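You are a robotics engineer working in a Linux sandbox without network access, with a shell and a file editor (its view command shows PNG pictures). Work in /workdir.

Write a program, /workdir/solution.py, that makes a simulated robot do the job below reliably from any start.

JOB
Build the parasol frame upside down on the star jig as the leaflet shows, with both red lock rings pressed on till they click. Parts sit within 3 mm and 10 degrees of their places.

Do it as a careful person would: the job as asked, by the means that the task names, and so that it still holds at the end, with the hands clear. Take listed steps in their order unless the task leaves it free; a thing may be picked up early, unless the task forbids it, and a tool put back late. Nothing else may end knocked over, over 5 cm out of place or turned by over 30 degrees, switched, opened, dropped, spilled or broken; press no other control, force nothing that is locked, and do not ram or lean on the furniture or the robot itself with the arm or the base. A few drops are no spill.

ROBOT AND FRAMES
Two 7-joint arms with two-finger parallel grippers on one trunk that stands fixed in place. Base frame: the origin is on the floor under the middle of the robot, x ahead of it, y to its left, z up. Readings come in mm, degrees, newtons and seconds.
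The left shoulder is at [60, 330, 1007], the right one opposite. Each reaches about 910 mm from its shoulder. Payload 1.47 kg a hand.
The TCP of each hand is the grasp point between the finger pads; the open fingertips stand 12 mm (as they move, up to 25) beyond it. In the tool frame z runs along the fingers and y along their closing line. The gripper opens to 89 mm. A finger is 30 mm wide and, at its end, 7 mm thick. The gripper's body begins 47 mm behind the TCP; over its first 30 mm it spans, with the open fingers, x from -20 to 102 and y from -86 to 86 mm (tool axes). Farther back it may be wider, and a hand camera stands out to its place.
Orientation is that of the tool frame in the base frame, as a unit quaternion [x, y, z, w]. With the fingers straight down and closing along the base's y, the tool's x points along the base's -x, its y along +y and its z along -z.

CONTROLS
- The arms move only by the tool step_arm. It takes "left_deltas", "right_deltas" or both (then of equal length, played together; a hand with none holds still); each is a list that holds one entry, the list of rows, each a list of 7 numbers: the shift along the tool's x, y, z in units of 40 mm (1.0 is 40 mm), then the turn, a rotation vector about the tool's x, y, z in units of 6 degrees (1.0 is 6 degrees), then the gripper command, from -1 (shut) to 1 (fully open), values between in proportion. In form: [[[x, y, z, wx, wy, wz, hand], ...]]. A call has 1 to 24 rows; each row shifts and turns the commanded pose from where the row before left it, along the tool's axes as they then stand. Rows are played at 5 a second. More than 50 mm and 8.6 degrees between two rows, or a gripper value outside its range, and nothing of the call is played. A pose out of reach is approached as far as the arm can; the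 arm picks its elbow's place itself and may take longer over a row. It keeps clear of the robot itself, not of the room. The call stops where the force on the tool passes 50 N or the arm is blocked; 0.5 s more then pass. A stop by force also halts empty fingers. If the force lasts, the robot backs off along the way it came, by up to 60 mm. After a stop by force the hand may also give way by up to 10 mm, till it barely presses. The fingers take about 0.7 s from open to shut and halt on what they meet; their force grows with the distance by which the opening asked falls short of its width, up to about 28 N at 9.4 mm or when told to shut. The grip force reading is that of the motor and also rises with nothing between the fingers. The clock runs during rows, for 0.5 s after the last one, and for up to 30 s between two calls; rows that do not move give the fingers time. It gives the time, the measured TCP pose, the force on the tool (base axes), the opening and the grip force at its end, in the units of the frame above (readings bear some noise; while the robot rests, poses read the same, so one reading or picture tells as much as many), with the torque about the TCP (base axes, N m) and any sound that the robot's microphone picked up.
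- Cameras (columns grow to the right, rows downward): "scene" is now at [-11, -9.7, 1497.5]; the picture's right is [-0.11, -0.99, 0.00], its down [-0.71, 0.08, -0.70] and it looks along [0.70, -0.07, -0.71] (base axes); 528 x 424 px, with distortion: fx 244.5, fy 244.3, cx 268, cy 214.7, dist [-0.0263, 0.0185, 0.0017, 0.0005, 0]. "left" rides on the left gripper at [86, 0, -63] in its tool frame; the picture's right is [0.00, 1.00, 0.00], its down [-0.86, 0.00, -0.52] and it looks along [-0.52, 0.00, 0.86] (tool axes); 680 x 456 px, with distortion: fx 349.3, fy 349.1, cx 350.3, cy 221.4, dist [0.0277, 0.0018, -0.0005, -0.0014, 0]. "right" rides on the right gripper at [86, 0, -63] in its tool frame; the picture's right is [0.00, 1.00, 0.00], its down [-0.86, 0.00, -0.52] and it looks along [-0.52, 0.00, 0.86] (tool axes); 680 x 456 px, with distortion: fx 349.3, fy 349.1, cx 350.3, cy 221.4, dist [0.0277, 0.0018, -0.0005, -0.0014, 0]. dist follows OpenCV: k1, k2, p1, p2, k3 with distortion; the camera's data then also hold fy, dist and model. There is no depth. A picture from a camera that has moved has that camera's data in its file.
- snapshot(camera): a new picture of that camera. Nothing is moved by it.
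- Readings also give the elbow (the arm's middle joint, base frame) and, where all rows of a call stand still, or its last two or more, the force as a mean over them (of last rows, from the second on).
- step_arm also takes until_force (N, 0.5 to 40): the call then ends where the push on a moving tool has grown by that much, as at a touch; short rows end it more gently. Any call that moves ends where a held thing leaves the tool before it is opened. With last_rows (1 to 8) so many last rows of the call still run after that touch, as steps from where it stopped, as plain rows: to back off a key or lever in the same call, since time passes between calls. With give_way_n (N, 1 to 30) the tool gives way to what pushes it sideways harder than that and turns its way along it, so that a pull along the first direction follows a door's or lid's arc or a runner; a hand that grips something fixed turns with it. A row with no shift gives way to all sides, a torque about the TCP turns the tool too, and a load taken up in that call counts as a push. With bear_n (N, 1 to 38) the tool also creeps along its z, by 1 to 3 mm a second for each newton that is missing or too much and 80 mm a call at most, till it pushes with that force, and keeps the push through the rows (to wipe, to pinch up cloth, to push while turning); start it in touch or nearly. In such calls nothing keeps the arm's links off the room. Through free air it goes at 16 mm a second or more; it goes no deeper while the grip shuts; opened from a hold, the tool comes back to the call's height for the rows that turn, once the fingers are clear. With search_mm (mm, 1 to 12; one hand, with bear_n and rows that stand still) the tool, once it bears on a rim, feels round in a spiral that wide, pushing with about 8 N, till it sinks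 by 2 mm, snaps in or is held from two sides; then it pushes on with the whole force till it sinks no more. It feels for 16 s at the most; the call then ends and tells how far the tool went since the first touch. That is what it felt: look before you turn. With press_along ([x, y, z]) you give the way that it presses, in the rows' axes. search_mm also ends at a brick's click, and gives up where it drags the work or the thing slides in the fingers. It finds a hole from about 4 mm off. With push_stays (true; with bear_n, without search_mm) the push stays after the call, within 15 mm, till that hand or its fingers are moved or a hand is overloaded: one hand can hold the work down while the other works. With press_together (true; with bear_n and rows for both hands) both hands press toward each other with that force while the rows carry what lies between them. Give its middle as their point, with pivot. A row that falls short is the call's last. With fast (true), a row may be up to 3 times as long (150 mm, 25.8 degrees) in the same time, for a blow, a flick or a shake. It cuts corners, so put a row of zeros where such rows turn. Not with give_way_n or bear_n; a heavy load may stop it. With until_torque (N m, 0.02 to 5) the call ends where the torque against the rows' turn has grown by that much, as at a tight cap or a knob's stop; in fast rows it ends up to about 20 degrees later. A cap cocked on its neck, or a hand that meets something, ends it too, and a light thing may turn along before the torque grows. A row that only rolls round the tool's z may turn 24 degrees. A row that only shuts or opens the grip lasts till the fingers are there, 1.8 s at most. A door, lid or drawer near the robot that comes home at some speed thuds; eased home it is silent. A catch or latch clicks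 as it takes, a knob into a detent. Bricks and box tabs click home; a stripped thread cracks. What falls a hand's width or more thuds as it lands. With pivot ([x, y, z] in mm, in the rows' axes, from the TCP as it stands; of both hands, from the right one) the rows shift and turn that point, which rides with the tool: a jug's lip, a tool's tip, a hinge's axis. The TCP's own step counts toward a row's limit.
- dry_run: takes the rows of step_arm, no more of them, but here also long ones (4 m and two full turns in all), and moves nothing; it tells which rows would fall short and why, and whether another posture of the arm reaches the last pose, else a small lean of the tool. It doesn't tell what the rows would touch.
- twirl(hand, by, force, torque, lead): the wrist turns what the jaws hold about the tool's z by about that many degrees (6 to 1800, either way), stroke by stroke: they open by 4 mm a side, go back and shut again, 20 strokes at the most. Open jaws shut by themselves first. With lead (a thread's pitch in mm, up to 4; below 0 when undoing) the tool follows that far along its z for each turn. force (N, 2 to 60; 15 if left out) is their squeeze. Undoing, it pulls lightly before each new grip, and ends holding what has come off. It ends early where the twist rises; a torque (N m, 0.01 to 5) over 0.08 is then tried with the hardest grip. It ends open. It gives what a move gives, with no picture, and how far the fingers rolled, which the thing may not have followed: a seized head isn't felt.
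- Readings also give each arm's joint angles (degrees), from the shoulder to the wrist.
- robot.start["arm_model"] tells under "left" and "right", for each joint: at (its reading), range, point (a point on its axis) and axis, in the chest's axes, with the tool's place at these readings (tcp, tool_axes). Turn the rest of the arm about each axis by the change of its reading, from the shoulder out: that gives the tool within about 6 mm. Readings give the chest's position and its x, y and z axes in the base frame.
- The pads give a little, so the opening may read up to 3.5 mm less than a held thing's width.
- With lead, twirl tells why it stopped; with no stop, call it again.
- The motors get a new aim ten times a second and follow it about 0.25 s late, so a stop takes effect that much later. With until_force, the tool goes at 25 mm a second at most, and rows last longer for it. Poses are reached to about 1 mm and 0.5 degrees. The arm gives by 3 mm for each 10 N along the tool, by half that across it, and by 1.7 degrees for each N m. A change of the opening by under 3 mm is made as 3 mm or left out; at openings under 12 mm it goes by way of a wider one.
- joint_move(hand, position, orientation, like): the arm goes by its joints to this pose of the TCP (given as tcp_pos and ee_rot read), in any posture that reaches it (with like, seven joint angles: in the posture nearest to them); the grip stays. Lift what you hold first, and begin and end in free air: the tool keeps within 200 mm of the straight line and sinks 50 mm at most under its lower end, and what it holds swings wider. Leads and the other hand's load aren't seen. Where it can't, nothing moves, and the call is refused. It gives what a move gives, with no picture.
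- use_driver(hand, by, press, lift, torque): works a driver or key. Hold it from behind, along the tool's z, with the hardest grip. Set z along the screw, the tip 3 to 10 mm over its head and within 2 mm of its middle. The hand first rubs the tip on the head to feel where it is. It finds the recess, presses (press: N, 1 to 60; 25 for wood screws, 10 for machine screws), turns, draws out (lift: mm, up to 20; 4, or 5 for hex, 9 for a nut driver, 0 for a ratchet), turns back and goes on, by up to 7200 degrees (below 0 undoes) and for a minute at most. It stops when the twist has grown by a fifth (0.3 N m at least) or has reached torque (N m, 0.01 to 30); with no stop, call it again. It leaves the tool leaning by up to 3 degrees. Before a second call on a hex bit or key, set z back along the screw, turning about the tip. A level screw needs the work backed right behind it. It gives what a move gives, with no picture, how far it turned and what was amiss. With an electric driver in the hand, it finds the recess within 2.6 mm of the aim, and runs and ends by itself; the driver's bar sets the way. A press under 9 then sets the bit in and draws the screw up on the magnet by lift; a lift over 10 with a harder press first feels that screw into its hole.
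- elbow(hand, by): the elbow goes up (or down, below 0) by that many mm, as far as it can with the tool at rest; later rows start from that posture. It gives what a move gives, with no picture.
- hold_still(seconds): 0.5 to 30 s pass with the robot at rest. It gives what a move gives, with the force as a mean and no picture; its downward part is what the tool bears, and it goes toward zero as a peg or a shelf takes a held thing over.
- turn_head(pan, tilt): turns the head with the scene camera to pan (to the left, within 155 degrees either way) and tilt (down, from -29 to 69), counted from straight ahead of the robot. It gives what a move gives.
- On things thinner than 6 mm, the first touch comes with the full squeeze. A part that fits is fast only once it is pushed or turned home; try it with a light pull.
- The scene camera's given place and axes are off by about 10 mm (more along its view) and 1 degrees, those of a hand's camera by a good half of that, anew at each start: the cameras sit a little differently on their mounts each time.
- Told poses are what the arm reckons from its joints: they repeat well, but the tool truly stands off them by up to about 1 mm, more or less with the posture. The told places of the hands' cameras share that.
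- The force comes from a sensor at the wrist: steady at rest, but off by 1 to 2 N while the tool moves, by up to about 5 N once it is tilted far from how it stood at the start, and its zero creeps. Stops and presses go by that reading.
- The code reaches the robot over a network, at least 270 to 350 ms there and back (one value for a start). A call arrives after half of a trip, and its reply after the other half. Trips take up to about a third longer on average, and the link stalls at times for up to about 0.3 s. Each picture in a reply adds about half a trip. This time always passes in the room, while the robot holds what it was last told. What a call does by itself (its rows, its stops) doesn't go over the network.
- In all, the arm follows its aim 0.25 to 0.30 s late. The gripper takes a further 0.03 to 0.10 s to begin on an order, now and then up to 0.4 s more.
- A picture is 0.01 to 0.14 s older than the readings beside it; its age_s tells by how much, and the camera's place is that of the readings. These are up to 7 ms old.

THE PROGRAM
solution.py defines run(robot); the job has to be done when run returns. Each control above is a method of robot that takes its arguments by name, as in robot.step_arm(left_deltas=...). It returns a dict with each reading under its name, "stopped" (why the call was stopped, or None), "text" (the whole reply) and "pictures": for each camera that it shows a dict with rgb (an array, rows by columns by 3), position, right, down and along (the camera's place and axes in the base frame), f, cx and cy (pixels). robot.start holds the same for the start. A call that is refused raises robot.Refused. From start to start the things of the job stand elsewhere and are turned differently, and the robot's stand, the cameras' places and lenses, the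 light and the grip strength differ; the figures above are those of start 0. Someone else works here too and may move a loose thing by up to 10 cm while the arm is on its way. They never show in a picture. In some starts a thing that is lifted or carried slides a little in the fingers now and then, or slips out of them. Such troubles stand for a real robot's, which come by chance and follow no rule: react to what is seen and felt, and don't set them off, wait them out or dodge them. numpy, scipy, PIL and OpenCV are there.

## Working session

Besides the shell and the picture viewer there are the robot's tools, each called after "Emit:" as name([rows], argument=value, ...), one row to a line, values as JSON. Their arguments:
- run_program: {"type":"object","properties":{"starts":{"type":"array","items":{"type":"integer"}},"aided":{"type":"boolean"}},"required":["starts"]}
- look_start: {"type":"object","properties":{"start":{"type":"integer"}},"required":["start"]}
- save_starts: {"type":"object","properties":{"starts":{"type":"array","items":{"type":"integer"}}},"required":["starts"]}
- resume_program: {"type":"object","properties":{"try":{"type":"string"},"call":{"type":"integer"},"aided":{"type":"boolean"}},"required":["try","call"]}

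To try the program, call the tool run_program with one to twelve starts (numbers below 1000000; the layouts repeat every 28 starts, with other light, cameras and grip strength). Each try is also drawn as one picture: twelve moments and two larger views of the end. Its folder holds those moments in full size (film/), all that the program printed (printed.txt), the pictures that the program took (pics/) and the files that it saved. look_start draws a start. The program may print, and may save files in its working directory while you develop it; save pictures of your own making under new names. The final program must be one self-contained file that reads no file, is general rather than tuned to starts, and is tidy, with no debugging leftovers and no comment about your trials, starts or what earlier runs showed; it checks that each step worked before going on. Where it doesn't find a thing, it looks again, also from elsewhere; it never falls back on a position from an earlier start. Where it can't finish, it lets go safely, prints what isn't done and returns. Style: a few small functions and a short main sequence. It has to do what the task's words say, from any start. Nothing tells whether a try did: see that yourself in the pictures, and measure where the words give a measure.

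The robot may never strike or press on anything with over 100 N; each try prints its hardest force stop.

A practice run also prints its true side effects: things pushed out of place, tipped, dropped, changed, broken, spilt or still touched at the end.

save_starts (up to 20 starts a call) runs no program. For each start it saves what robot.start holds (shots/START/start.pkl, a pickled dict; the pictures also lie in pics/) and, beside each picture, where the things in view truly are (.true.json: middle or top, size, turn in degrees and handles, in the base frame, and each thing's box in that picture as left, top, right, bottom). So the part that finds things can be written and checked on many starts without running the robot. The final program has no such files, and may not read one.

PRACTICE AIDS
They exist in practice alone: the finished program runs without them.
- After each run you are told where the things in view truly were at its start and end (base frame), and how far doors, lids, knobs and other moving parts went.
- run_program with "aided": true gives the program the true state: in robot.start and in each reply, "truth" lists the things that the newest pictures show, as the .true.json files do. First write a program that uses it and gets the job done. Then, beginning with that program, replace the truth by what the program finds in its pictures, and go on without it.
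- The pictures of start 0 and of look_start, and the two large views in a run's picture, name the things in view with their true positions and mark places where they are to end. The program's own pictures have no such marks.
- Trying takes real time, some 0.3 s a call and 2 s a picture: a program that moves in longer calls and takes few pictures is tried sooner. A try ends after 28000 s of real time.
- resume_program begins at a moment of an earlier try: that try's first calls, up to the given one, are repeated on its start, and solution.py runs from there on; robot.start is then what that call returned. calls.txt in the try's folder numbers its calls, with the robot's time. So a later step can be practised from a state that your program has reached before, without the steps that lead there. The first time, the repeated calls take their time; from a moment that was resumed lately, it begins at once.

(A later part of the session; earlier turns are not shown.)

```bash
cd /workdir && cat src/a_base.py
```

```text
"""Builds the parasol frame upside down on the star jig.

Lengths are in mm and angles in degrees. A pose is a 4 x 4 matrix in the base frame.
"""
import contextlib
import itertools

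import cv2
import numpy as np
from scipy.optimize import least_squares
from scipy.spatial.transform import Rotation

SHOULDERS = {"left": np.array([60, 330, 1007.0]), "right": np.array([60, -330, 1007.0])}
STRETCH = 642                   # the farthest that the wrist gets from the shoulder
OPEN = 89                       # the widest opening of the fingers
CLEAR = 925                     # height of the TCP at which a hand clears the work
LOWEST = 855                    # the lowest that the TCP goes for a look
LENS = np.array([86, 0, -63])   # the place of a hand's camera in the tool's frame
X, Y, Z = np.eye(3)


class Trouble(Exception):
    """A step did not work."""


# ---------------------------------------------------------------- poses

def shift(*by):
    pose = np.eye(4)
    pose[:3, 3] = np.hstack(by)
    return pose


def turn(vector):
    pose = np.eye(4)
    pose[:3, :3] = cv2.Rodrigues(np.radians(vector, dtype=float))[0]
    return pose


def nudge(six):
    """A shift and a rotation vector as one pose."""
    return shift(six[:3]) @ turn(six[3:])


def inv(pose):
    return np.linalg.inv(pose)


def carry(pose, points):
    return np.asarray(points, float) @ pose[:3, :3].T + pose[:3, 3]


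def place_of(pose):
    return pose[:3, 3].copy()


def rotation_of(pose):
    return Rotation.from_matrix(pose[:3, :3]).as_rotvec(degrees=True)


def length(vector):
    return np.linalg.norm(vector, axis=-1)


def unit(vector):
    return vector / (length(vector)[..., None] + 1e-9)


def bearing(vector):
    return np.degrees(np.arctan2(vector[1], vector[0]))


def heading(yaw):
    return np.stack([np.cos(np.radians(yaw)), np.sin(np.radians(yaw)), 0 * yaw], -1)


def wrap(angle, period=360):
    return (angle + period / 2) % period - period / 2


def tilt_of(pose):
    return np.degrees(np.arccos(np.clip(pose[2, 2], -1, 1)))


def levelled(pose, height):
    return shift(pose[:2, 3], height) @ turn(Z * bearing(pose[:, 0]))


def hand(yaw, pitch=0, roll=0):
    """The tool with its camera's side towards yaw, and its fingers leaning that way by pitch."""
    return turn(Z * yaw) @ turn(Y * -pitch) @ turn(X * (roll + 180))


def lean_and_yaw(pose):
    """Splits a tool's pose so that it is turn(lean) @ hand(yaw)."""
    axis = np.cross(-Z, pose[:3, 2])
    lean = unit(axis) * (180 - tilt_of(pose))
    return lean, bearing((turn(-lean) @ pose)[:, 0])


# ---------------------------------------------------------------- pictures

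def finger_tip(opening):
    """How far the fingertips stand beyond the TCP."""
    return np.interp(opening, [36, 60, OPEN], [24.4, 20, 11.5])


def blur(image, sigma):
    return cv2.GaussianBlur(image, (0, 0), sigma)


class View:
    """A picture from a hand's camera, in colours relative to the jig's plate."""

    def __init__(self, picture, arm):
        self.told = shift(picture["position"])
        axes = np.column_stack([picture["right"], picture["down"], picture["along"]])
        self.told[:3, :3] = Rotation.from_matrix(axes).as_matrix()
        self.camera = self.told @ arm.mount
        self.focus = np.array([picture["f"], picture["fy"]])
        self.centre = np.array([picture["cx"], picture["cy"]])
        self.lens = picture["dist"]
        self.tool = arm.pose
        self.rgb = (picture["rgb"] / arm.white).astype(np.float32)
        self.free = np.ones(self.rgb.shape[:2], np.uint8)
        tip, half = finger_tip(arm.opening), arm.opening / 2
        outline = [(-0.7, tip), (8, tip), (14.5, tip - 8), (-0.7, -35), (27, -35)]
        for side in (-1, 1):
            self.hide(carry(self.tool, [(x, side * (half + y), z + 0.7) for x in (-16, 16) for y, z in outline]))

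    def pixels(self, points, camera=None):
        seen = carry(inv(self.camera if camera is None else camera), points)
        x, y = np.moveaxis(np.clip(seen[..., :2] / np.maximum(seen[..., 2:], 1), -3, 3), -1, 0)
        k1, k2, p1, p2, k3 = self.lens
        r2 = x * x + y * y
        k = 1 + r2 * (k1 + r2 * (k2 + r2 * k3))
        bent = [x * k + 2 * p1 * x * y + p2 * (r2 + 2 * x * x), y * k + 2 * p2 * x * y + p1 * (r2 + 2 * y * y)]
        return np.stack(bent, -1) * self.focus + self.centre

    def hide(self, corners):
        """Leaves out the part of the picture that a convex body covers."""
        cv2.fillConvexPoly(self.free, cv2.convexHull(np.rint(self.pixels(corners)).astype(np.int32)), 0)

    def colours(self, pixels):
        """The colours at a table of pixels; NaN where nothing is seen."""
        pixels = pixels.astype(np.float32)
        rgb = cv2.remap(self.rgb, pixels, None, cv2.INTER_LINEAR, borderMode=cv2.BORDER_REPLICATE)
        rgb[cv2.remap(self.free, pixels, None, cv2.INTER_NEAREST) == 0] = np.nan
        return rgb

    def plan(self, middle, half, step):
        """The picture laid on the level square about middle, and the place of each of its cells."""
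        ticks = np.arange(-half, half + step / 2, step)
        places = middle + ticks[:, None, None] * Y + ticks[None, :, None] * X
        return self.colours(self.pixels(places)), places


def brightness(rgb):
    return rgb.mean(-1)


def darkness(rgb):
    return -brightness(rgb)


def dimness(rgb):
    """Darkness to which the red lines do not add."""
    return -rgb[..., 0]


def redness(rgb):
    return (rgb[..., 0] - rgb[..., 1]) / (brightness(rgb) + 0.06)


def greenness(rgb):
    return (rgb[..., 1] - (rgb[..., 0] + rgb[..., 2]) / 2) / (brightness(rgb) + 0.06)


def warmth(rgb):
    return (rgb[..., 0] - rgb[..., 2]) / (brightness(rgb) + 0.06)


def purple(rgb):
    """Red and blue together: high on the grey plate, low on the green table."""
    return (rgb[..., 0] + rgb[..., 2]) / 2


# ---------------------------------------------------------------- arms

class Arm:
    """One arm with its gripper and camera. aim is the pose that it was last told."""

    def __init__(self, robot, side):
        self.robot, self.side, self.shoulder = robot, side, SHOULDERS[side]
        self.outward = np.sign(self.shoulder[1])
        self.mount, self.white, self.jig = np.eye(4), np.full(3, 170.0), None
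        self.read(robot.start)
        self.aim, self.grip, self.heard = self.pose, OPEN, ""
        self.racked, self.grasps, self.taken_at, self.lost_at = [], [], None, None

    def read(self, reply):
        self.pose = shift(reply[self.side + "_tcp_pos"])
        self.pose[:3, :3] = Rotation.from_quat(reply[self.side + "_ee_rot"]).as_matrix()
        self.opening = reply[self.side + "_width"]
        self.force = np.array(reply[self.side + "_ft_force"])
        self.joints = np.array(reply[self.side + "_joint angles"])

    def azimuth(self, place):
        return bearing(place - self.shoulder)

    def stretch(self, pose):
        """How far from the shoulder the wrist has to be for this pose."""
        arm = carry(pose, -247 * Z) - self.shoulder
        along = arm @ pose[:3, 2]
        return np.hypot(length(arm - along * pose[:3, 2]) - 76, along)

    def strain(self, pose):
        """0 for an easy pose, 1 at the limit of the arm: stretched, folded up, or with the wrist wound up."""
        wrist = carry(pose, -247 * Z)
        folded = (400 - min(length((wrist - self.shoulder)[:2]), length((place_of(pose) - self.shoulder)[:2]) + 40)) / 165
        wound = (abs(wrap(lean_and_yaw(pose)[1] - self.azimuth(wrist))) - 120) / 100
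        return max(0, (self.stretch(pose) - 560) / (STRETCH - 560), folded, wound)

    def rows(self, poses):
        steps = [inv(a) @ b for a, b in zip([self.aim] + poses, poses)]
        return [[*map(float, np.r_[place_of(s) / 40, rotation_of(s) / 6, 2 * self.grip / OPEN - 1])] for s in steps]

    def play(self, poses, **options):
        """Goes through the poses. Returns whether it got to the last one."""
        for first in range(0, len(poses), 24):
            batch = poses[first:first + 24]
            reply = self.robot.step_arm(**{self.side + "_deltas": [self.rows(batch)]}, **options)
            self.read(reply)
            self.heard += reply["text"]
            self.aim, lag = batch[-1], inv(batch[-1]) @ self.pose
            if self.grip == 0 and self.opening < 0.8:
                self.aim, self.lost_at = self.pose, place_of(self.pose)
                raise Trouble("the fingers are empty")
            if reply["stopped"] or length(self.force) < 4 and (length(place_of(lag)) > 8 or length(rotation_of(lag)) > 3):
                self.aim = self.pose
                return False
            if length(self.force) < 1.5:
                self.aim = self.aim @ nudge(0.25 * np.r_[place_of(lag), rotation_of(lag)])
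        return True

    def route(self, origin, goal, step):
        """Poses on the straight way to the goal, with a turn that keeps the wrist within its range."""
        (lean, yaw), (new_lean, new_yaw) = lean_and_yaw(origin), lean_and_yaw(goal)
        start, end = place_of(origin), place_of(goal)
        spin = wrap(new_yaw - yaw)
        if abs(spin) > 30:
            yaw_by_wrist = self.azimuth(place_of(self.pose)) + self.outward * self.joints[6]
            yaw = yaw_by_wrist + wrap(yaw - yaw_by_wrist)
            spin = self.azimuth(end) + wrap(new_yaw - self.azimuth(end)) - yaw
        count = max(length(end - start) / step, np.hypot(spin, length(new_lean - lean)) / 7)
        shares = np.cumsum([0.5] + [1] * int(count) + [0.6, 0.2]) if count > 0.02 else np.ones(1)
        return [shift(start + s * (end - start)) @ turn(lean + s * (new_lean - lean)) @ hand(yaw + s * spin)
                for s in shares / shares[-1]]

    def reach(self, *goals, step=45):
        poses = []
        for goal in goals:
            poses += self.route(poses[-1] if poses else self.aim, goal, step)
        return self.play(poses + poses[-1:])

    def go(self, *goals, step=45):
        if not self.reach(*goals, step=step):
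            raise Trouble(f"the {self.side} arm did not get to {place_of(goals[-1]).round()}")

    def aloft(self, pose, height=CLEAR):
        """The pose raised clear of the work, and drawn in if that is out of reach."""
        pose = shift(Z * max(height - pose[2, 3], 0)) @ pose
        while self.stretch(pose) > STRETCH:
            pose = shift(-5 * heading(self.azimuth(place_of(pose)))) @ pose
        return pose

    def flipped(self):
        """Whether the shoulder or the wrist has turned over, towards the limits of its joints."""
        return (abs(self.joints[[0, 2]]) > [120, 100]).any() or abs(self.joints[4]) > 90 and self.joints[5] < 0

    def unwind(self, goal):
        """Goes by the joints to the arm's plain posture: well above the goal, or else on the way to it."""
        azimuth = self.azimuth(place_of(goal))
        halfway = shift(self.shoulder + 420 * heading(azimuth)) @ hand(azimuth)
        if not self.reach(self.aloft(self.aim, CLEAR + 70)):
            self.reach(halfway)
        for pose in (self.aloft(goal, CLEAR + 70), halfway):
            like = self.outward * np.array([-azimuth, 0, 0, 0, 0, 0, wrap(lean_and_yaw(pose)[1] - azimuth)]) + [0, 0, 0, 100, 0, 70, 0]
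            with contextlib.suppress(self.robot.Refused):
                self.read(self.robot.joint_move(hand=self.side, position=place_of(pose).tolist(), like=like.tolist(),
                                                orientation=Rotation.from_matrix(pose[:3, :3]).as_quat().tolist()))
                self.aim = pose
                return self.go(self.aloft(goal))
        raise Trouble(f"the {self.side} arm finds no way to {place_of(goal).round()}")

    def travel(self, goal):
        """Goes up, over and down to the goal."""
        if self.flipped() or not self.reach(self.aloft(self.aim), self.aloft(goal)) or self.flipped():
            self.unwind(goal)
        if length(place_of(goal - self.aim)) > 2:
            self.go(goal)

    def feel(self, goal, force, step=2.0):
        """Moves straight on to the goal, without turning. Returns how far short a touch stopped it."""
        start, way = self.aim, place_of(goal) - place_of(self.aim)
        shares = np.linspace(0, 1, int(length(way) / step) + 2)[1:]
        done = self.play([shift(share * way) @ start for share in shares], until_force=force)
        return 0 if done else length(place_of(goal) - place_of(self.aim))

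    def settle(self, goal, point):
        """Goes to the goal, and corrects the aim till this point of the tool is where the goal puts it."""
        self.go(goal, step=10)
        for _ in range(2):
            miss = (carry(goal, point) - carry(self.pose, point)) * [1, 1, 0]
            if not 0.35 < length(miss) < 2.5:
                break
            self.play([shift(miss) @ self.aim] * 3)

    def fingers(self, opening):
        self.grip = opening
        self.play([self.aim] * 2)

    def look(self):
        return View(self.robot.snapshot(camera=self.side)["pictures"][self.side], self)

    def viewpoint(self, target, distance, twist=0, lean=31):
        """A pose in reach with the camera aimed at the target; lean 31 without twist looks straight down."""
        back = shift(-LENS - distance * np.array([-0.518, 0, 0.856]))
        for more, swing in sorted(itertools.product(range(0, 40, 4), range(-120, 121, 15)), key=lambda c: c[0] + abs(c[1])):
            yaw = self.azimuth(target) + swing
            pose = shift(target) @ turn(heading(yaw - 90) * (lean + more)) @ hand(yaw + twist) @ back
            pose = shift(max(LOWEST - pose[2, 3], 0) * unit(carry(pose, LENS) - target)) @ pose
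            if self.strain(pose) < 0.9:
                return pose
        raise Trouble(f"the {self.side} camera cannot get to see {target.round()}")

    def look_at(self, target, distance, twist=0, lean=31):
        self.grip = OPEN
        self.travel(self.viewpoint(target, distance, twist, lean))
        return self.look()

    def park(self):
        self.travel(shift(400, 500 * self.outward, 1020) @ hand(0))


# ---------------------------------------------------------------- fitting lines and edges

class Marks:
    """Points on a line or an edge of a model.

    The shade, a function of the colours, is higher on a line of this width than beside it;
    without a width it falls along `across`, over an edge.
    """

    def __init__(self, points, along, across, shade, least, width=0, run=1.5):
        self.points, self.along, self.across = (a.reshape(-1, 3) for a in np.broadcast_arrays(points, along, across))
        self.shade, self.least, self.width, self.run = shade, least, width, run

    def seek(self, view, pose, reach):
        """Finds the marks within reach of where the pose puts them: (points, pixels, normals per mm)."""
        at, along, across = (view.pixels(carry(pose, self.points + d)) for d in (0, self.along, self.across))
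        along, across = along - at, across - at
        normal = unit(along)[:, ::-1] * [1, -1]
        normal *= np.where((normal * across).sum(1) < 0, -1, 1)[:, None]
        scale = view.focus[0] / length(carry(pose, self.points) - place_of(view.camera))
        wing = np.hypot(0.9 * self.width * scale, 2.5) if self.width else np.full(len(at), 1.3)
        ticks = np.linspace(-1, 1, 2 * int(2 * reach * np.median(scale)) + 9)
        offsets = ticks * reach * scale[:, None]

        def shade_at(by):
            spots = at[:, None] + normal[:, None] * (offsets + by[:, None])[..., None]
            return self.shade(np.mean([view.colours(spots + k * self.run * along[:, None]) for k in (-1, -0.3, 0.3, 1)], 0))

        before, after = shade_at(-wing), shade_at(wing)
        if self.width:
            middle = (shade_at(-wing / 4) + shade_at(wing / 4)) / 2
            score = middle - np.maximum(before, after)
        else:
            score = before - after
        score = np.nan_to_num(score, nan=-9)
        top = score.argmax(1)[:, None]
        peak = np.take_along_axis(score, top, 1)
        near = abs(offsets - np.take_along_axis(offsets, top, 1)) < wing[:, None] + 0.5
        weight = np.clip(score - peak / 2, 0, None) * near + 1e-9
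        found = at + normal * ((weight * offsets).sum(1) / weight.sum(1))[:, None]
        good = (peak[:, 0] > self.least) & ~(near & (score == -9)).any(1) & (abs(ticks[top[:, 0]]) < 1)
        return self.points[good], found[good], (normal / scale[:, None])[good]


def misses(view, pose, sighting, camera=None):
    """How far, in mm, the pose puts marks from where they were seen."""
    points, pixels, normals = sighting
    return ((view.pixels(carry(pose, points), camera) - pixels) * normals).sum(1)


def sight(view, pose, marks, reach):
    return [np.concatenate(column) for column in zip(*(m.seek(view, pose, reach) for m in marks))]


def fit_marks(views, marks, pose, doubt, reaches, pivot=0 * Z):
    """The pose that puts the marks where the views show them; doubt is how far it may be off, along and about its axes."""
    def moved(six):
        return pose @ shift(pivot) @ nudge(six * doubt) @ shift(-pivot)

    def errors(six):
        return np.concatenate([misses(view, moved(six), sighting) for view, sighting in seen] + [0.1 * six])

    six = np.zeros(6)
    for reach in reaches:
        seen = [(view, sight(view, moved(six), marks, reach)) for view in views]
        six = least_squares(errors, six, loss="soft_l1" if reach > 3 else "cauchy", f_scale=0.3, max_nfev=15).x
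    return moved(six)


def agreeing(view, pose, marks, within=0.7):
    """How many of the marks are seen where the pose puts them."""
    return int((abs(misses(view, pose, sight(view, pose, marks, 2.5))) < within).sum())


# ---------------------------------------------------------------- the jig

# The jig's frame lies in the middle of its plate's top, with x along a red line.
TABLE, BOARD = -5.6, 3.4        # heights in that frame
SPOKES = heading(60.0 * np.arange(6))[:, None]
SIDES = heading(30 + 60.0 * np.arange(6))[:, None]
RED_LINES = Marks(SPOKES * np.arange(28, 130, 5)[:, None], SPOKES, np.cross(Z, SPOKES), redness, 0.05, width=1)
PLATE_EDGES = Marks(140.2 * SIDES + np.cross(Z, SIDES) * np.arange(-55, 56, 10)[:, None],
                    np.cross(Z, SIDES), SIDES, purple, 0.08)
JIG_MARKS = [RED_LINES, PLATE_EDGES]


def hexagon(yaw, step):
    """+1 on the plate and -1 on a band about it."""
    ticks = np.arange(-190, 191, step)
    cells = ticks[:, None, None] * Y + ticks[None, :, None] * X
    out = (cells @ heading(yaw + 30 + 60.0 * np.arange(6)).T).max(-1)
    inside, band = (out < 138) & (out > 100), (out > 142) & (out < 162)
    return (inside / inside.sum() - band / band.sum()).astype(np.float32)


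def spot_jig(view, level):
    """The jig's rough pose, from the grey hexagon on the green table."""
    rgb, places = view.plan(np.r_[view.camera[:2, 3], level], 480, 4)
    grey = np.nan_to_num(np.min([2 - 16 * greenness(rgb), 4 - 10 * warmth(rgb), 8 * brightness(rgb) - 3], 0).clip(-1, 1))
    scores = np.array([cv2.filter2D(grey, -1, hexagon(yaw, 4), borderType=cv2.BORDER_CONSTANT) for yaw in range(0, 60, 3)])
    best = np.unravel_index(scores.argmax(), scores.shape)
    if scores[best] < 0.9:
        raise Trouble("the jig is not in view")
    return shift(places[best[1:]]) @ turn(Z * 3 * best[0])


def sight_jig(arm, view):
    """The jig's pose as this view has it. The jig is loose, so the arm keeps track of it."""
    jig = fit_marks([view], JIG_MARKS, arm.jig, [4, 4, 2, 0.3, 0.3, 1], (9, 4, 2))
    if agreeing(view, jig, JIG_MARKS) < 30:
        raise Trouble("the jig is not where it was")
    arm.jig = levelled(jig, arm.jig[2, 3])
    return jig


def finger_edges(side):
    """The outline of an open finger, in the tool's frame."""
    edges = (([(15, y, 10.5) for y in (47, 48.5, 50)], Y, Z), ([(x, 44.4, 10) for x in range(-10, 11, 5)], X, Z),
             ([(-13.85, 44.4, z) for z in range(-14, 7, 5)], Z, -X), ([(15, 52.5, z) for z in (0, 4, 8)], Z, side * Y))
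    return [Marks(np.multiply(points, [1, side, 1]), along, across, darkness, 0.1) for points, along, across in edges]


def fit_mount(views, jig):
    """How the camera sits on the hand and how the jig lies, so that the jig and the fingers are where the views show them."""
    def errors(x):
        return np.concatenate([misses(view, pose, sighting, view.told @ nudge(x[:6])) for view, *sightings in seen
                               for pose, sighting in zip((jig @ nudge(x[6:]), view.tool), sightings)] + [0.3 * x / doubt])

    x, doubt = np.zeros(12), np.array([5, 5, 8, 1, 1, 1, 20, 20, 10, 0.1, 0.1, 5])
    for reach in (24, 12, 5, 2):
        seen = [(view, sight(view, jig @ nudge(x[6:]), JIG_MARKS, reach),
                 sight(view, view.tool, finger_edges(-1) + finger_edges(1), min(reach, 8))) for view in views]
        fit = least_squares(errors, x, loss="soft_l1" if reach > 5 else "cauchy", f_scale=0.4, max_nfev=30)
        x = fit.x
        for view in views:
            view.camera = view.told @ nudge(x[:6])
    if (abs(fit.fun) < 0.6).sum() < 350:
        raise Trouble("the jig's lines are not seen well enough")
    log('cal', x[:6], (abs(fit.fun) < 0.6).sum(), place_of(jig @ nudge(x[6:])))
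    return nudge(x[:6]), jig @ nudge(x[6:])


def calibrate(arm, jig):
    """Finds how the camera truly sits on the hand, its white, and the jig's pose, from several looks at the jig."""
    arm.robot.tag = "cal"  # dev
    views = [arm.look_at(place_of(jig), *how) for how in ((290, -75, 12), (240, -10, 55), (300, 0, 8), (290, 75, 12))]
    plate = carry(jig, SIDES * np.arange(40, 120, 10)[:, None])
    white = np.nanmedian([view.colours(view.pixels(plate)) for view in views], axis=(0, 1, 2))
    for view in views:
        view.rgb /= white
        view.free[:] = 1
    arm.mount, jig = fit_mount(views, jig)
    arm.white, arm.jig = arm.white * white, levelled(jig, jig[2, 3])


def find_jig(arm):
    """Finds the jig and calibrates the camera on it. A jig that was known keeps the numbers of its spokes."""
    for x, y in ((560, 0), (560, 200), (560, -200), (400, 0), (700, 0)):
        with contextlib.suppress(Trouble):
            arm.robot.tag = "over"  # dev
            jig = spot_jig(arm.look_at(np.array([x, y, 745.0]), 430), 745)
            if arm.jig is not None:
                jig = jig @ turn(Z * 60 * round(bearing((inv(jig) @ arm.jig)[:, 0]) / 60))
            return calibrate(arm, jig)
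    raise Trouble("the jig was not found")
```

```bash
cd /workdir && cat src/e_rods.py src/f_main.py
```

```text
# ---------------------------------------------------------------- handling ribs and stretchers

def rod_seat(part, spoke):
    """A rod's place in the jig's frame."""
    height, slope = (COLLAR, 0) if part is RIB else (SHOULDER, 22)
    return turn(Z * 60 * spoke) @ shift(10.9, 0, height + 7.3) @ turn(Y * slope)


def rod_grip(arm, part, pose, spoke):
    """The easiest way to bring a rod to its seat: its pose in the hand, and how it is tilted when it is let go."""
    if part is RIB:
        grips = [(shift(along_rib(np.array(88 + pitch / 4)) - 9 * Z) @ hand(0, pitch) @ shift(-CORNER), abs(pitch - 10))
                 for pitch in range(-10, 31, 5)]
    else:
        grips = [(shift(38, 0, -8) @ hand(0, pitch) @ shift(-CORNER), abs(pitch - 30)) for pitch in range(20, 51, 5)]
    tops, ways = obstacles(arm), []
    for (grip, lean), lift, roll in itertools.product(grips, range(2, 27, 6) if part is RIB else [2], (0, -5, 5)):
        tilt = turn(Y * -lift) @ turn(X * roll)
        place = arm.jig @ rod_seat(part, spoke) @ tilt @ grip
        strain = max(map(arm.strain, (pose @ grip, shift(Z * 70) @ pose @ grip, place, shift(Z * 20) @ place)))
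        if strain < 0.97 and clearance(place, part.girth, tops[:1]) > 8:
            crowd = crowding(pose @ grip, 15, tops[tops[:, 2] > carry(pose @ grip, CORNER)[2] + 25])
            ways.append((strain ** 2 + lift / 10 + abs(roll) / 4 + lean / 40 + crowd, inv(grip), tilt))
    if not ways:
        raise Trouble("its place is out of reach")
    return min(ways, key=lambda way: way[0])[1:]


def racked_rods(arm, part):
    """The poses of the rods that rest in their rack, the nearest to the jig first."""
    arm.robot.tag = "find " + part.name  # dev
    for lookout in lookouts(arm):
        rods = find_rods(arm.look_at(lookout, 330), part, arm.jig[2, 3] + part.rest)
        rods = [pose for pose in rods if length(place_of(pose - arm.jig)) > 100]
        if rods:
            return sorted(rods, key=lambda pose: length(place_of(pose - arm.jig)))
    raise Trouble("none was found")


def squared(held):
    """A rod's pose in the hand, once the pads have centred it and set it square."""
    return shift(place_of(held) * [1, 0, 1]) @ turn(Y * -bearing(held[::2, 0])) @ turn(X * 180)


def close_on_rod(arm, part, pose, held):
    """Looks again from just above a rod in its rack. Returns its pose."""
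    arm.robot.tag = "pre " + part.name  # dev
    arm.grip = 32
    arm.travel(shift(Z * 45) @ pose @ inv(held))
    view = arm.look()
    seen = fit_marks([view], part.marks, pose, [4, 4, 0, 0, 0, 3], (7, 4, 2))
    log('pre', six(inv(pose) @ seen), match(view, part, seen))
    if not shown(view, part, seen):
        raise Trouble("it has moved")
    return seen


def off_centre(view, opening):
    """How far the shut fingers stand to one side, by their outline."""
    view.free[:] = 1
    edges = [Marks([(15, side * (opening / 2 + 9.4), z) for z in range(12, 21, 2)], Z, side * Y, darkness, 0.1) for side in (-1, 1)]
    return (inv(view.tool) @ fit_marks([view], edges, view.tool, 2 * np.eye(6)[1], (3, 2)))[1, 3]


def insert(arm, part, held, spoke, tilt):
    """Lays the held rod's pin into its slot, tries it with a light pull, and lets go."""
    arm.robot.tag = f"high {part.name} {spoke}"  # dev
    seat = rod_seat(part, spoke) @ tilt
    arm.travel(arm.aloft(arm.jig @ seat @ inv(held)))
    out, across = (sight_jig(arm, arm.look()) @ turn(Z * 60 * spoke))[:3, :2].T
    for outward, aside in arm.robot.offsets(part, spoke):
        arm.go(shift(Z * 21 + 1.5 * out) @ arm.jig @ seat @ inv(held), step=30)
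        arm.robot.tag, arm.robot.extra = f"inhand {part.name} {spoke}", dict(held=held, S=seat)  # dev
        view = arm.look()
        jig = sight_jig(arm, view)
        F = jig @ turn(Z * 60 * spoke)  # dev
        held[1, 3] = off_centre(view, arm.opening)
        log('in hand', 0, held[1, 3], outward, aside)
        goal, pin = shift(outward * out + aside * across) @ jig @ seat @ inv(held), place_of(held)
        arm.go(shift(Z * 10.5 + 1.5 * out) @ goal, step=10)
        arm.settle(shift(Z * 7.5) @ goal, pin)
        log('  pin ', carry(inv(F) @ arm.pose, pin), arm.force @ F[:3, :3])
        short = arm.feel(shift(-13 * Z) @ arm.aim, 4, step=1.2)
        log('  down', short, carry(inv(F) @ arm.pose, pin), arm.force @ F[:3, :3])
        seated, free = arm.aim, arm.force
        arm.go(shift(3.5 * out) @ seated, step=1)
        caught = (free - arm.force) @ out
        log('  pull', caught, carry(inv(F) @ arm.pose, pin), arm.force @ F[:3, :3])
        arm.go(seated, step=5)
        break
    arm.fingers(13)
    arm.go(shift(Z * 40) @ arm.aim, step=20)


def bring_rod(arm, part, spoke, astray):
    """Takes a rod from the rack, or the one that lies astray on the spoke, and lays it in."""
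    pose = racked_rods(arm, part)[0] if astray is None else astray
    held, tilt = rod_grip(arm, part, pose, spoke)
    log('plan', six(held), six(tilt))
    if astray is None:
        pose = close_on_rod(arm, part, pose, held)
    else:
        arm.grip = 15
        arm.travel(shift(Z * 45) @ pose @ inv(held))
    arm.grip = 15
    insert(arm, part, squared(inv(shut_on(arm, part, pose @ inv(held), 2)) @ pose), spoke, tilt)


def spoke_views(arm, part, spoke):
    """Looks down on a spoke from above and from either side. The views come in the jig's frame."""
    arm.robot.tag = f"after {part.name} {spoke}"  # dev
    seat = arm.jig @ rod_seat(part, spoke)
    middle, across = carry(seat, 35 * X), seat[:3, 1]
    for aside in np.array([0, 80, -80]) * np.copysign(1, across @ (arm.shoulder - middle)):
        view = arm.look_at(middle + aside * across - abs(aside) / 3 * heading(arm.azimuth(middle)), 225)
        view.camera = inv(sight_jig(arm, view)) @ view.camera
        yield view


def on_spoke(arm, part, spoke):
    """Whether a rod sits where it belongs; and its pose, if there is one on this spoke at all."""
    seat, views = rod_seat(part, spoke), []
    for view in spoke_views(arm, part, spoke):
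        views.append(view)
        pose = fit_marks(views, part.laid, seat, [4, 4, 4, 0, 3, 3], (7, 4, 2))
        shares = [agreeing(view, pose, part.laid, 1) / sum(len(marks.points) for marks in part.laid) for view in views]
        off = carry(inv(seat) @ pose, [0 * X, part.end]) - [0 * X, part.end]
        log('on_spoke', off.ravel(), np.array(shares))
        if sum(share > 0.35 for share in shares) > 1 and (abs(off) < 2.4).all():
            return True, None
    return False, arm.jig @ pose if max(shares) > 0.45 else None
# ---------------------------------------------------------------- the job

def let_go(arm):
    """Puts back what the hand still holds, opens it and lifts it clear."""
    if arm.grip == 0 and arm.opening > 0.8:
        with contextlib.suppress(Trouble, arm.robot.Refused):
            arm.travel(shift(Z * 30) @ arm.taken_at)
            arm.feel(arm.taken_at, 3)
    arm.fingers(min(max(arm.opening + 10, arm.grip), OPEN))
    arm.reach(arm.aloft(arm.aim), step=20)


def persist(arm, name, attempts):
    """Makes one attempt after another till one works. After a trouble it lets go and makes sure of the jig."""
    for attempt in attempts:
        try:
            if attempt():
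                return
        except (Trouble, arm.robot.Refused) as trouble:
            print(f"{name}: {trouble}")
            log('TROUBLE', name, trouble)
            let_go(arm)
            try:
                arm.robot.tag = "check"  # dev
                sight_jig(arm, arm.look_at(place_of(arm.jig), 330))
            except Trouble:
                find_jig(arm)
    raise Trouble(f"{name}: no attempt worked")


def install(arm, part, seat):
    """Brings a part to its seat, again and again till it is seen there."""
    bring, inspect = (bring_rod, on_spoke) if isinstance(part, Rod) else (bring_round, on_post)

    def mend():
        home, astray = inspect(arm, part, seat)
        return home or bring(arm, part, seat, astray)

    persist(arm, part.name, [lambda: bring(arm, part, seat, None)] + [mend] * 7)


def lock(arm, height):
    persist(arm, "lock ring", [lambda: press(arm, height) or True] * 3)


def begin(arm, other, rod):
    """Gets the other arm out of the way, and finds the jig and the rack."""
    other.park()
    find_jig(arm)
    arm.racked = [carry(pose, rod.rack) for pose in racked_rods(arm, rod)]


def steps(arm, other, hub, rod, height):
    """One tier of the frame, as (what it is, step, its arguments)."""
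    return [(f"finding the jig with the {arm.side} arm", begin, arm, other, rod), (hub.name, install, arm, hub, height),
            *((f"{rod.name} {spoke + 1}", install, arm, rod, spoke) for spoke in range(6)),
            (f"ring on the {hub.name}", install, arm, RING, height + CROWN), (f"locking the {hub.name}", lock, arm, height + CROWN)]


def run(robot):
    left, right = Arm(robot, "left"), Arm(robot, "right")
    to_do = steps(left, right, NOTCH, RIB, COLLAR) + steps(right, left, RUNNER, STRETCHER, SHOULDER)
    to_do = robot.prepare(to_do, left, right)  # dev
    try:
        while to_do:
            _, step, *arguments = to_do[0]
            step(*arguments)
            robot.done(to_do[0], left, right)  # dev
            to_do.pop(0)
    except (Trouble, robot.Refused) as trouble:
        print(f"Stopped at {trouble}. Not done:", ", ".join(name for name, *_ in to_do))
    for arm in (left, right):
        with contextlib.suppress(Trouble, robot.Refused):
            arm.park()
```

```bash
cd /workdir && cat src/b_round.py src/c_take.py
```

```text
# ---------------------------------------------------------------- seeing hubs and rings

SIDE, TOP, BORE, HOLE = (255 * np.eye(4)).tolist()      # the kinds of face, a channel each
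FLOOR = [100, 155, 0, 0]
TONES = np.float32([[1, -0.3], [1, 0.5], [0.9, -0.4], [0.4, 0], [0, 0]])    # their usual cover and shading, and the rim's
TONE_HOLD = np.diag(np.float32([12, 7, 4, 1, 3]))


def circle(radius, height):
    return heading(np.arange(0.0, 360, 18)) * radius + Z * height


def prism(base, height, look=TOP):
    """An upright convex body: its corners, the corners of its top, and how that top looks."""
    return np.r_[base, base + Z * height], base + Z * height, look


def crown():
    """The six teeth of a hub, each a floor and a wall, with a slot along x."""
    rim = 16.5 * heading(np.linspace(-23, 23, 4))
    floor, wall = np.r_[rim, [(8, 2.4, 0), (8, -2.4, 0)]], np.r_[rim, [(13.7, 4.7, 0), (13.7, -4.7, 0)]]
    return [prism(carry(turn(Z * yaw), base), *rest)
            for base, *rest in ((floor, 4, FLOOR), (wall, 9)) for yaw in range(30, 360, 60)]


def blackness(rgb):
    """How much like a hub each pixel is: darker than the ground, or without colour on coloured ground."""
    edge = np.r_[rgb[0], rgb[-1], rgb[:, 0], rgb[:, -1]]
    edge = edge[np.isfinite(edge[:, 0])]
    ground = np.median(edge, 0) if len(edge) else np.array([0.45, 0.65, 0.5])
    dark = 2 - 2.8 * rgb[..., 2] / ground[2]
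    plain = np.minimum(1.5 - 2 * np.maximum(greenness(rgb) / 0.2, warmth(rgb) / 0.42), 1.7 - 1.5 * brightness(rgb))
    return np.clip(dark if greenness(ground) < 0.08 and warmth(ground) < 0.2 else np.maximum(dark, plain), 0, 1 - scarlet(rgb))


def scarlet(rgb):
    return np.clip((redness(rgb) - 0.38) / 0.4, 0, 1)


class Round:
    """A hub or a ring: prisms about a bore. Its frame lies in the middle of its underside."""

    def __init__(self, name, shade, prisms, bore, height, girth, hold):
        self.name, self.shade, self.height, self.girth, self.hold = name, shade, height, girth, hold
        polygons = [polygon for body, top, _ in prisms for polygon in (body, top)] + [circle(bore / 2, z) for z in (0, height)]
        self.points, self.breaks = np.concatenate(polygons), np.cumsum([len(p) for p in polygons])[:-1]
        self.middles = np.array([body.mean(0) for body, _, _ in prisms])
        self.looks = [look for _, _, look in prisms]
        self.middle = shift(Z * height / 2)

    def draw(self, view, pose, corner, size):
        """The share of each pixel, in a square of the picture, that sides, tops and the bore's wall cover."""
        spots = (view.pixels(carry(pose, self.points)) - corner) * 3 + 1
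        *hulls, foot, mouth = (cv2.convexHull(p) for p in np.split(spots.astype(np.float32), self.breaks))
        canvas = np.zeros((3 * size, 3 * size, 4), np.uint8)

        def fill(polygon, look):
            cv2.fillConvexPoly(canvas, np.rint(polygon * 8).astype(np.int32), look, shift=3)

        eye = unit(carry(inv(pose), place_of(view.camera)) * [1, 1, 0])
        for i in np.argsort(self.middles @ (eye + Z / 100) + [100 * (look is TOP) for look in self.looks]):
            fill(hulls[2 * i], SIDE)
            fill(hulls[2 * i + 1], self.looks[i])
        fill(mouth, BORE)
        area, hole = cv2.intersectConvexConvex(foot, mouth)
        if area > 1:
            fill(hole, HOLE)
        return cv2.resize(canvas, (size, size), interpolation=cv2.INTER_AREA).astype(np.float32) / 255

    def patch(self, view, pose):
        """The square of the picture about the part: corner, size, the part's cover and shading, and where they count."""
        middle = place_of(pose @ self.middle)
        size = int(view.focus[0] / length(middle - place_of(view.camera)) * (self.height / 2 + 48))
        corner = np.rint(view.pixels(middle) - size / 2)
        rgb = view.colours(corner + np.stack(np.meshgrid(range(size), range(size)), -1))
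        cover = np.nan_to_num(self.shade(rgb)).astype(np.float32)
        light, inner = np.log(np.nan_to_num(brightness(rgb)) + 0.05), cv2.erode(cover, np.ones((3, 3))) + 1e-6
        light -= np.average(light, weights=inner)
        light *= 0.4 / (np.sqrt(np.average(light ** 2, weights=inner)) + 0.05)
        return corner, size, np.dstack([cover, inner * light]), np.isfinite(rgb[..., :1])

    def mismatch(self, view, pose, patch, sigma):
        """The picture less the drawing, whose faces and rim take the tones that suit best."""
        corner, size, shown, valid = patch
        faces = self.draw(view, pose, corner, size)
        cover = blur(faces.sum(2), 1.5)
        faces = blur(np.dstack([faces, 4 * cover * (1 - cover)]) * valid, sigma).reshape(-1, 5)
        shown = blur(shown, sigma).reshape(-1, 2)
        tones = np.linalg.solve(faces.T @ faces + TONE_HOLD ** 2, faces.T @ shown + TONE_HOLD ** 2 @ TONES)
        return np.r_[faces @ tones - shown, TONE_HOLD @ (tones - TONES)].ravel()

    def fit(self, views, pose, doubt, blurs, yaw=0):
        """The pose in which the part looks most like the views, and how much of it does not match.

        doubt is how far the pose may be off along and about the part's axes, turned by yaw.
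        """
        axes = self.middle @ turn(Z * yaw)
        patches, doubt = [self.patch(view, pose) for view in views], np.array(doubt, float)

        def moved(six):
            return pose @ axes @ nudge(six) @ inv(axes)

        def errors(six, sigma):
            return np.concatenate([self.mismatch(view, moved(six), patch, sigma) for view, patch in zip(views, patches)])

        six, free = np.zeros(6), doubt > 0
        for sigma in np.repeat(blurs, 3):
            steps = np.diag([0.3, 0.3, 0.6, 2, 2, 2])[free] * sigma
            slopes = np.array([(errors(six + s, sigma) - errors(six - s, sigma)) / (2 * s.sum()) for s in steps])
            prior = np.diag(2 / doubt[free] ** 2)
            six[free] -= 1.3 * np.linalg.solve(slopes @ slopes.T + prior, slopes @ errors(six, sigma) + prior @ six[free])
        return moved(six), (errors(six, 1) ** 2).sum() / (sum((patch[2] ** 2).sum() for patch in patches) + 1)


NOTCH = Round("notch", blackness, crown() + [prism(circle(8.5, 4), 16)], bore=12.5, height=20, girth=17, hold=10.5)
RUNNER = Round("runner", blackness, crown() + [prism(circle(8.5, 4), 16), prism(circle(7.4, 20), 16)],
               bore=8.5, height=36, girth=17, hold=10.5)
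RING = Round("ring", scarlet, [(np.r_[circle(15.5, 0), circle(16.5, 1), circle(16.5, 7)], circle(15.8, 8), TOP)],
             bore=17.5, height=8, girth=33, hold=1.5)


def spot_rounds(view, part, level):
    """Places in the view where a blot of the part's colour and size lies on the table, the boards or the jig."""
    rgb, places = view.plan(np.r_[view.camera[:2, 3], level + part.height / 3], 400, 2)
    distance = length(np.stack(np.meshgrid(*[np.arange(-44, 45, 2)] * 2), -1))

    def mean(image, inner, outer):
        mask = (distance >= inner) & (distance < outer)
        return cv2.filter2D(image, -1, (mask / mask.sum()).astype(np.float32), borderType=cv2.BORDER_CONSTANT)

    shade = part.shade(rgb)
    bench = (greenness(rgb) > 0.12) | (warmth(rgb) > 0.3) | (brightness(rgb) > 0.65)
    strange = np.nan_to_num(np.maximum(shade, ~bench), nan=0.5)
    score = mean(np.nan_to_num(shade), 8, 16) - 1.5 * mean(strange, 26, 40)
    peaks = np.argwhere((score > 0.35) & (score == cv2.dilate(score, np.ones((21, 21)))))
    return [(score[tuple(peak)], places[tuple(peak)]) for peak in peaks]


def pose_round(views, part, place):
    """The pose of a part that lies near the place, level or not, and how much of it does not match."""
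    place = place_of(part.fit(views, shift(place) @ inv(part.middle), [8, 8, 8, 0, 0, 0], [5, 3])[0] @ part.middle)
    tilts = [0 * Z] + list(25 * heading(np.arange(0.0, 360, 60)))
    yaws = [0] if part is RING else [0, 20, 40]
    poses = [shift(place) @ turn(tilt) @ turn(Z * yaw) @ inv(part.middle) for tilt in tilts for yaw in yaws]
    for blurs, keep in (([2], 4), ([1.5, 0.8], 1)):
        fits = sorted((part.fit(views, pose, [8, 8, 8, 30, 30, 20], blurs) for pose in poses), key=lambda fit: fit[1])
        poses = [pose for pose, _ in fits[:keep]]
    return fits[0]
# ---------------------------------------------------------------- handling hubs and rings

POST_TOP, COLLAR, SHOULDER = 108, 14, 61.5      # heights in the jig's frame
CROWN = 11                                      # height of a ring over its hub's underside
CORNER = np.array([-15, 0, 24.4])               # the fingertips' lower corner, when the fingers lean towards the camera


def obstacles(arm):
    """The tops of what stands in the hand's way: the jig's post, its forks and ribs, and the rack."""
    spoke = [(0, 0, POST_TOP), (60, 0, 52), (88, 0, 46), (118, 0, 48), (142, -6, 74), (142, 6, 74), (163, 0, 74)]
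    return np.concatenate([carry(arm.jig @ turn(Z * yaw), spoke) for yaw in range(0, 360, 60)] + arm.racked)


def clearance(pose, opening, tops):
    """How near the hand, on its way down to this pose, comes to what stands under the tops; below 0 where they meet."""
    boxes = np.array([(-22, 102, 50 + 0.41 * opening, -77, -47), (-30, 30, 52, -160, -77), (-56, -33, 17, -115, -78),
                      (-15, 15, opening / 2 + 27, -47, -10), (-15, 15, opening / 2 + 15, -10, 16), (-15, 15, opening / 2 + 8, 16, 24.4)])
    x, y, z = carry(inv(pose), (tops - Z * np.arange(0, 61, 10)[:, None, None]).reshape(-1, 3)).T[..., None]
    back, front, side, top, bottom = boxes.T
    outside = np.stack([np.maximum(back - x, x - front), abs(y) - side, np.maximum(top - z, z - bottom)], -1)
    return (length(outside.clip(0)) + outside.max(-1).clip(max=0)).min()


def crowding(pose, opening, tops):
    """A cost that grows as the hand gets within 8 mm of something."""
    return max(8 - clearance(pose, opening, tops), 0) / 4


def ground_under(jig, pose):
    """The height of what a level part in about this pose lies on: the plate, a board or the table."""
    x, y, z = place_of(inv(jig) @ pose)
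    if (SIDES @ [x, y, 0]).max() < 140:
        return jig[2, 3]
    return jig[2, 3] + min((TABLE, BOARD), key=lambda level: abs(level - z))


def examine_round(arm, part, place):
    """Two close looks at a place: the part's pose there, or None, and the view from above."""
    views = [arm.look_at(place, 210, -40, 12), arm.look_at(place, 190)]
    pose, mismatch = pose_round(views, part, place)
    log('examine', six(pose), tilt_of(pose), mismatch)
    if mismatch > 0.3 or not TABLE - 5 < pose[2, 3] - arm.jig[2, 3] < 25:
        return None, views[1]
    if tilt_of(pose) < 8.5:
        return part.fit(views, levelled(pose, ground_under(arm.jig, pose)), [2, 2, 0, 0, 0, 5], [0.8])[0], views[1]
    sunk = max(arm.jig[2, 3] + TABLE + 16 * np.sin(np.radians(tilt_of(pose))) - pose[2, 3], 0)
    return part.fit(views, shift(Z * sunk) @ pose, [2, 2, 0, 3, 3, 5], [0.8])[0], views[1]


def lookouts(arm):
    """Places to look down on: where a part was lost, where this arm's parts are laid out, and about the jig."""
    offsets = (-30, 320), (-200, 200), (100, 350), (-150, 480), (0, 0), (-80, -200)
    lost = [] if arm.lost_at is None else [np.r_[arm.lost_at[:2], arm.jig[2, 3]]]
    return lost + [place_of(arm.jig) + [x, y * arm.outward, 0] for x, y in offsets]


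def find_round(arm, part):
    arm.robot.tag = "find " + part.name  # dev
    for lookout in lookouts(arm):
        spots = spot_rounds(arm.look_at(lookout, 380), part, arm.jig[2, 3])
        spots = [(length(place - lookout) / 500 - score, place) for score, place in spots if length(place - place_of(arm.jig)) > 40]
        for _, place in sorted(spots, key=lambda spot: spot[0])[:2]:
            pose, view = examine_round(arm, part, place)
            if pose is not None:
                return pose, view
    raise Trouble("none was found")


def clutter(view, grasp, part, level):
    """How uneven, by the view, the ground is where the fingertips come down."""
    spots = [[(x, side * (part.girth / 2 + y), 0) for x in range(-12, 13, 2)] for side in (-1, 1) for y in range(2, 19, 2)]
    under = shift(carry(grasp, CORNER)[:2], level) @ turn(Z * lean_and_yaw(grasp)[1])
    rgb = np.nan_to_num(view.colours(view.pixels(carry(under, spots))), nan=0.5)
    return warmth(rgb).std() + np.log(brightness(rgb) + 0.05).std()


def awkward(arm, pose):
    return arm.strain(pose) ** 2 + abs(wrap(lean_and_yaw(pose)[1] - arm.azimuth(place_of(pose)))) / 200


def round_grasp(arm, part, pose, view):
    """The best way to hold the part by the fingertips' corners; one that was tried before counts for less."""
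    grasps, tops = [], obstacles(arm)
    for yaw, pitch in itertools.product(range(0, 360, 10), (45, 39) if tilt_of(pose) > 1 else (45,)):
        grasp = pose @ shift(Z * part.hold) @ hand(yaw, pitch) @ shift(-CORNER)
        tips = carry(grasp, [(x, y * (part.girth / 2 + 13), 24.4) for x in (-15, 15) for y in (-1, 1)])
        strain = max(arm.strain(grasp), arm.strain(shift(Z * 50) @ grasp))
        if strain < 0.95 and tilt_of(grasp) > 124 and tips[:, 2].min() > arm.jig[2, 3] + TABLE + 1:
            skew = abs(wrap(yaw, 60)) / 100 if part is not RING else 5 * clutter(view, grasp, part, pose[2, 3])
            tried = sum(length(place_of(grasp - other)) < 30 and grasp[:3, 1] @ other[:3, 1] > 0.9 for other in arm.grasps)
            crowd = crowding(grasp, part.girth + 10, tops) + crowding(shift(Z * 50) @ grasp, part.girth + 30, tops)
            grasps.append((awkward(arm, grasp) + skew + 3 * abs(grasp[2, 1]) + (45 - pitch) / 40 + tried + crowd, grasp))
    if not grasps:
        raise Trouble("it lies out of reach")
    return min(grasps, key=lambda grasp: grasp[0])[1]


def shut_on(arm, part, grasp, slack):
    """Lowers the fingers to the grasp, shuts them on the part and lifts it. Returns the hand's pose as it shut."""
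    arm.grasps.append(grasp)
    arm.go(shift(Z * 20) @ grasp)
    if arm.feel(grasp, 3, step=3) > slack:
        raise Trouble("the fingers met something on their way down")
    arm.fingers(0)
    arm.taken_at, arm.lost_at = arm.pose, None
    if abs(arm.opening - part.girth + 0.5) > 2.5:
        arm.fingers(arm.opening + 10)
        raise Trouble("the fingers did not shut on it squarely")
    arm.go(shift(Z * 60) @ arm.aim, step=20)
    return arm.taken_at


def take_round(arm, part, pose, view):
    """Picks the part up. Returns its pose in the hand."""
    arm.robot.tag = "pre " + part.name  # dev
    grasp = round_grasp(arm, part, pose, view)
    arm.grip = part.girth + 30
    arm.travel(shift(Z * 50) @ grasp)
    seen, mismatch = part.fit([arm.look()], pose, [4, 4, 0, 0, 0, 5], [3, 1])
    log('pre', six(inv(pose) @ seen), mismatch)
    if mismatch > 0.35 or length(place_of(seen - pose)) > 4:
        raise Trouble("it has moved")
    arm.grip = part.girth + (8 if part is RING else 12)
    return inv(shut_on(arm, part, shift(place_of(seen - pose)) @ grasp, 3 if part is RING else 6)) @ seen


def in_hand(view, part, held):
    """Where the held part sits in the fingers, by the view. The pads centre it and set it square."""
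    middle = place_of(held @ part.middle) * [1, 0, 1]
    held = shift(middle) @ turn(np.degrees(np.cross(held[:3, 2], unit(held[:3, 2] * [1, 0, 1])))) @ shift(-place_of(held)) @ held
    doubt = [4, 1, 1, 0, 3, 0] if part is RING else [4, 1, 2, 0, 8, 10]
    pose, mismatch = part.fit([view], view.tool @ held @ inv(part.middle), doubt, [3, 1.5, 0.8], bearing(held[1, :2]) + 90)
    log('in_hand', six(inv(view.tool @ held @ inv(part.middle)) @ pose), mismatch)
    if mismatch > 0.35:
        raise Trouble("it does not sit in the fingers as it should")
    return inv(view.tool) @ pose


def over_post(arm, jig, part, held, height):
    """The easiest pose of the hand that holds a part on the post's axis, a hub with its slots over the red lines."""
    poses = [jig @ shift(Z * height) @ turn(Z * yaw) @ inv(held) for yaw in range(0, 360, 10 if part is RING else 60)]
    return min(poses, key=lambda pose: awkward(arm, pose) + length(rotation_of(inv(arm.aim) @ pose)) / 300)


def thread(arm, part, held, height):
    """Slides the held part down the post to this height, feeling about where it catches, and lets go."""
    arm.robot.tag = "inhand " + part.name  # dev
    held = in_hand(arm.look(), part, held)
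    arm.travel(over_post(arm, arm.jig, part, held, POST_TOP + 12))
    view = arm.look()
    jig, held = sight_jig(arm, view), in_hand(view, part, held)
    start = over_post(arm, jig, part, held, POST_TOP + 6)
    seat = shift((height - POST_TOP - 9) * jig[:3, 2]) @ start
    for aside in [0 * Z, *(1.6 * heading(np.arange(0.0, 720, 144)))]:
        arm.go(shift(aside) @ start, step=10)
        short = arm.feel(shift(aside) @ seat, 6, step=3)
        log('thread', aside, short, arm.force)
        if short < 8:
            arm.fingers(part.girth + 10)
            return arm.go(shift(Z * 30) @ arm.aim, step=20)
        start = shift((short + 4) * jig[:3, 2]) @ seat
    raise Trouble("it does not go down the post")


def bring_round(arm, part, height, astray):
    thread(arm, part, take_round(arm, part, *(astray or find_round(arm, part))), height)


def on_post(arm, part, height):
    """Whether the part sits where it belongs; and its pose with the view, if it is on the post at all."""
    arm.robot.tag = "after " + part.name  # dev
    view = arm.look_at(carry(arm.jig, Z * height), 225, 0, 50)
    jig = sight_jig(arm, view)
    view.hide(carry(jig, np.r_[circle(6.5 if height < SHOULDER else 4.5, height + part.height), circle(4.5, POST_TOP)]))
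    poses = [jig @ shift(Z * height) @ turn(Z * yaw) for yaw in ([0] if part is RING else [0, 20, 40])]
    pose, mismatch = min((part.fit([view], pose, [0.7, 0.7, 0.7, 0, 0, 20], [3, 1.5, 0.8]) for pose in poses), key=lambda fit: fit[1])
    log('on_post', six(inv(jig) @ pose), mismatch)
    if mismatch > 0.4:
        return False, None
    return part is RING or abs(wrap(bearing((inv(jig) @ pose)[:, 0]), 60)) < 6, (pose, view)


def press(arm, height):
    """Presses on the ring at this height, with a fingertip on either side of the post, till it clicks."""
    arm.robot.tag = "press"  # dev
    held = inv(shift(Z * RING.height) @ hand(0, 45) @ shift(-CORNER))
    arm.grip = 22
    arm.travel(over_post(arm, arm.jig, RING, held, POST_TOP))
    above = over_post(arm, sight_jig(arm, arm.look()), RING, held, height + 6)
    arm.go(shift(Z * (POST_TOP - height - 6)) @ above)
    if arm.feel(shift(-10 * Z) @ above, 4, step=3) > 9:
        raise Trouble("the fingers met something on their way down")
    arm.heard = ""
    for _ in range(12):
        arm.play([shift(share * (0.3 * arm.force * [1, 1, 0] - 3 * Z)) @ arm.aim for share in np.linspace(0.2, 1, 5)])
        clicked = "snap" in arm.heard or "click" in arm.heard
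        if clicked or arm.force[2] > 35:
            break
    log('snap', clicked, arm.force)
    arm.go(shift(Z * 10) @ arm.pose, shift(Z * 40) @ arm.pose, step=8)
    if not clicked:
        raise Trouble("it did not click")
```

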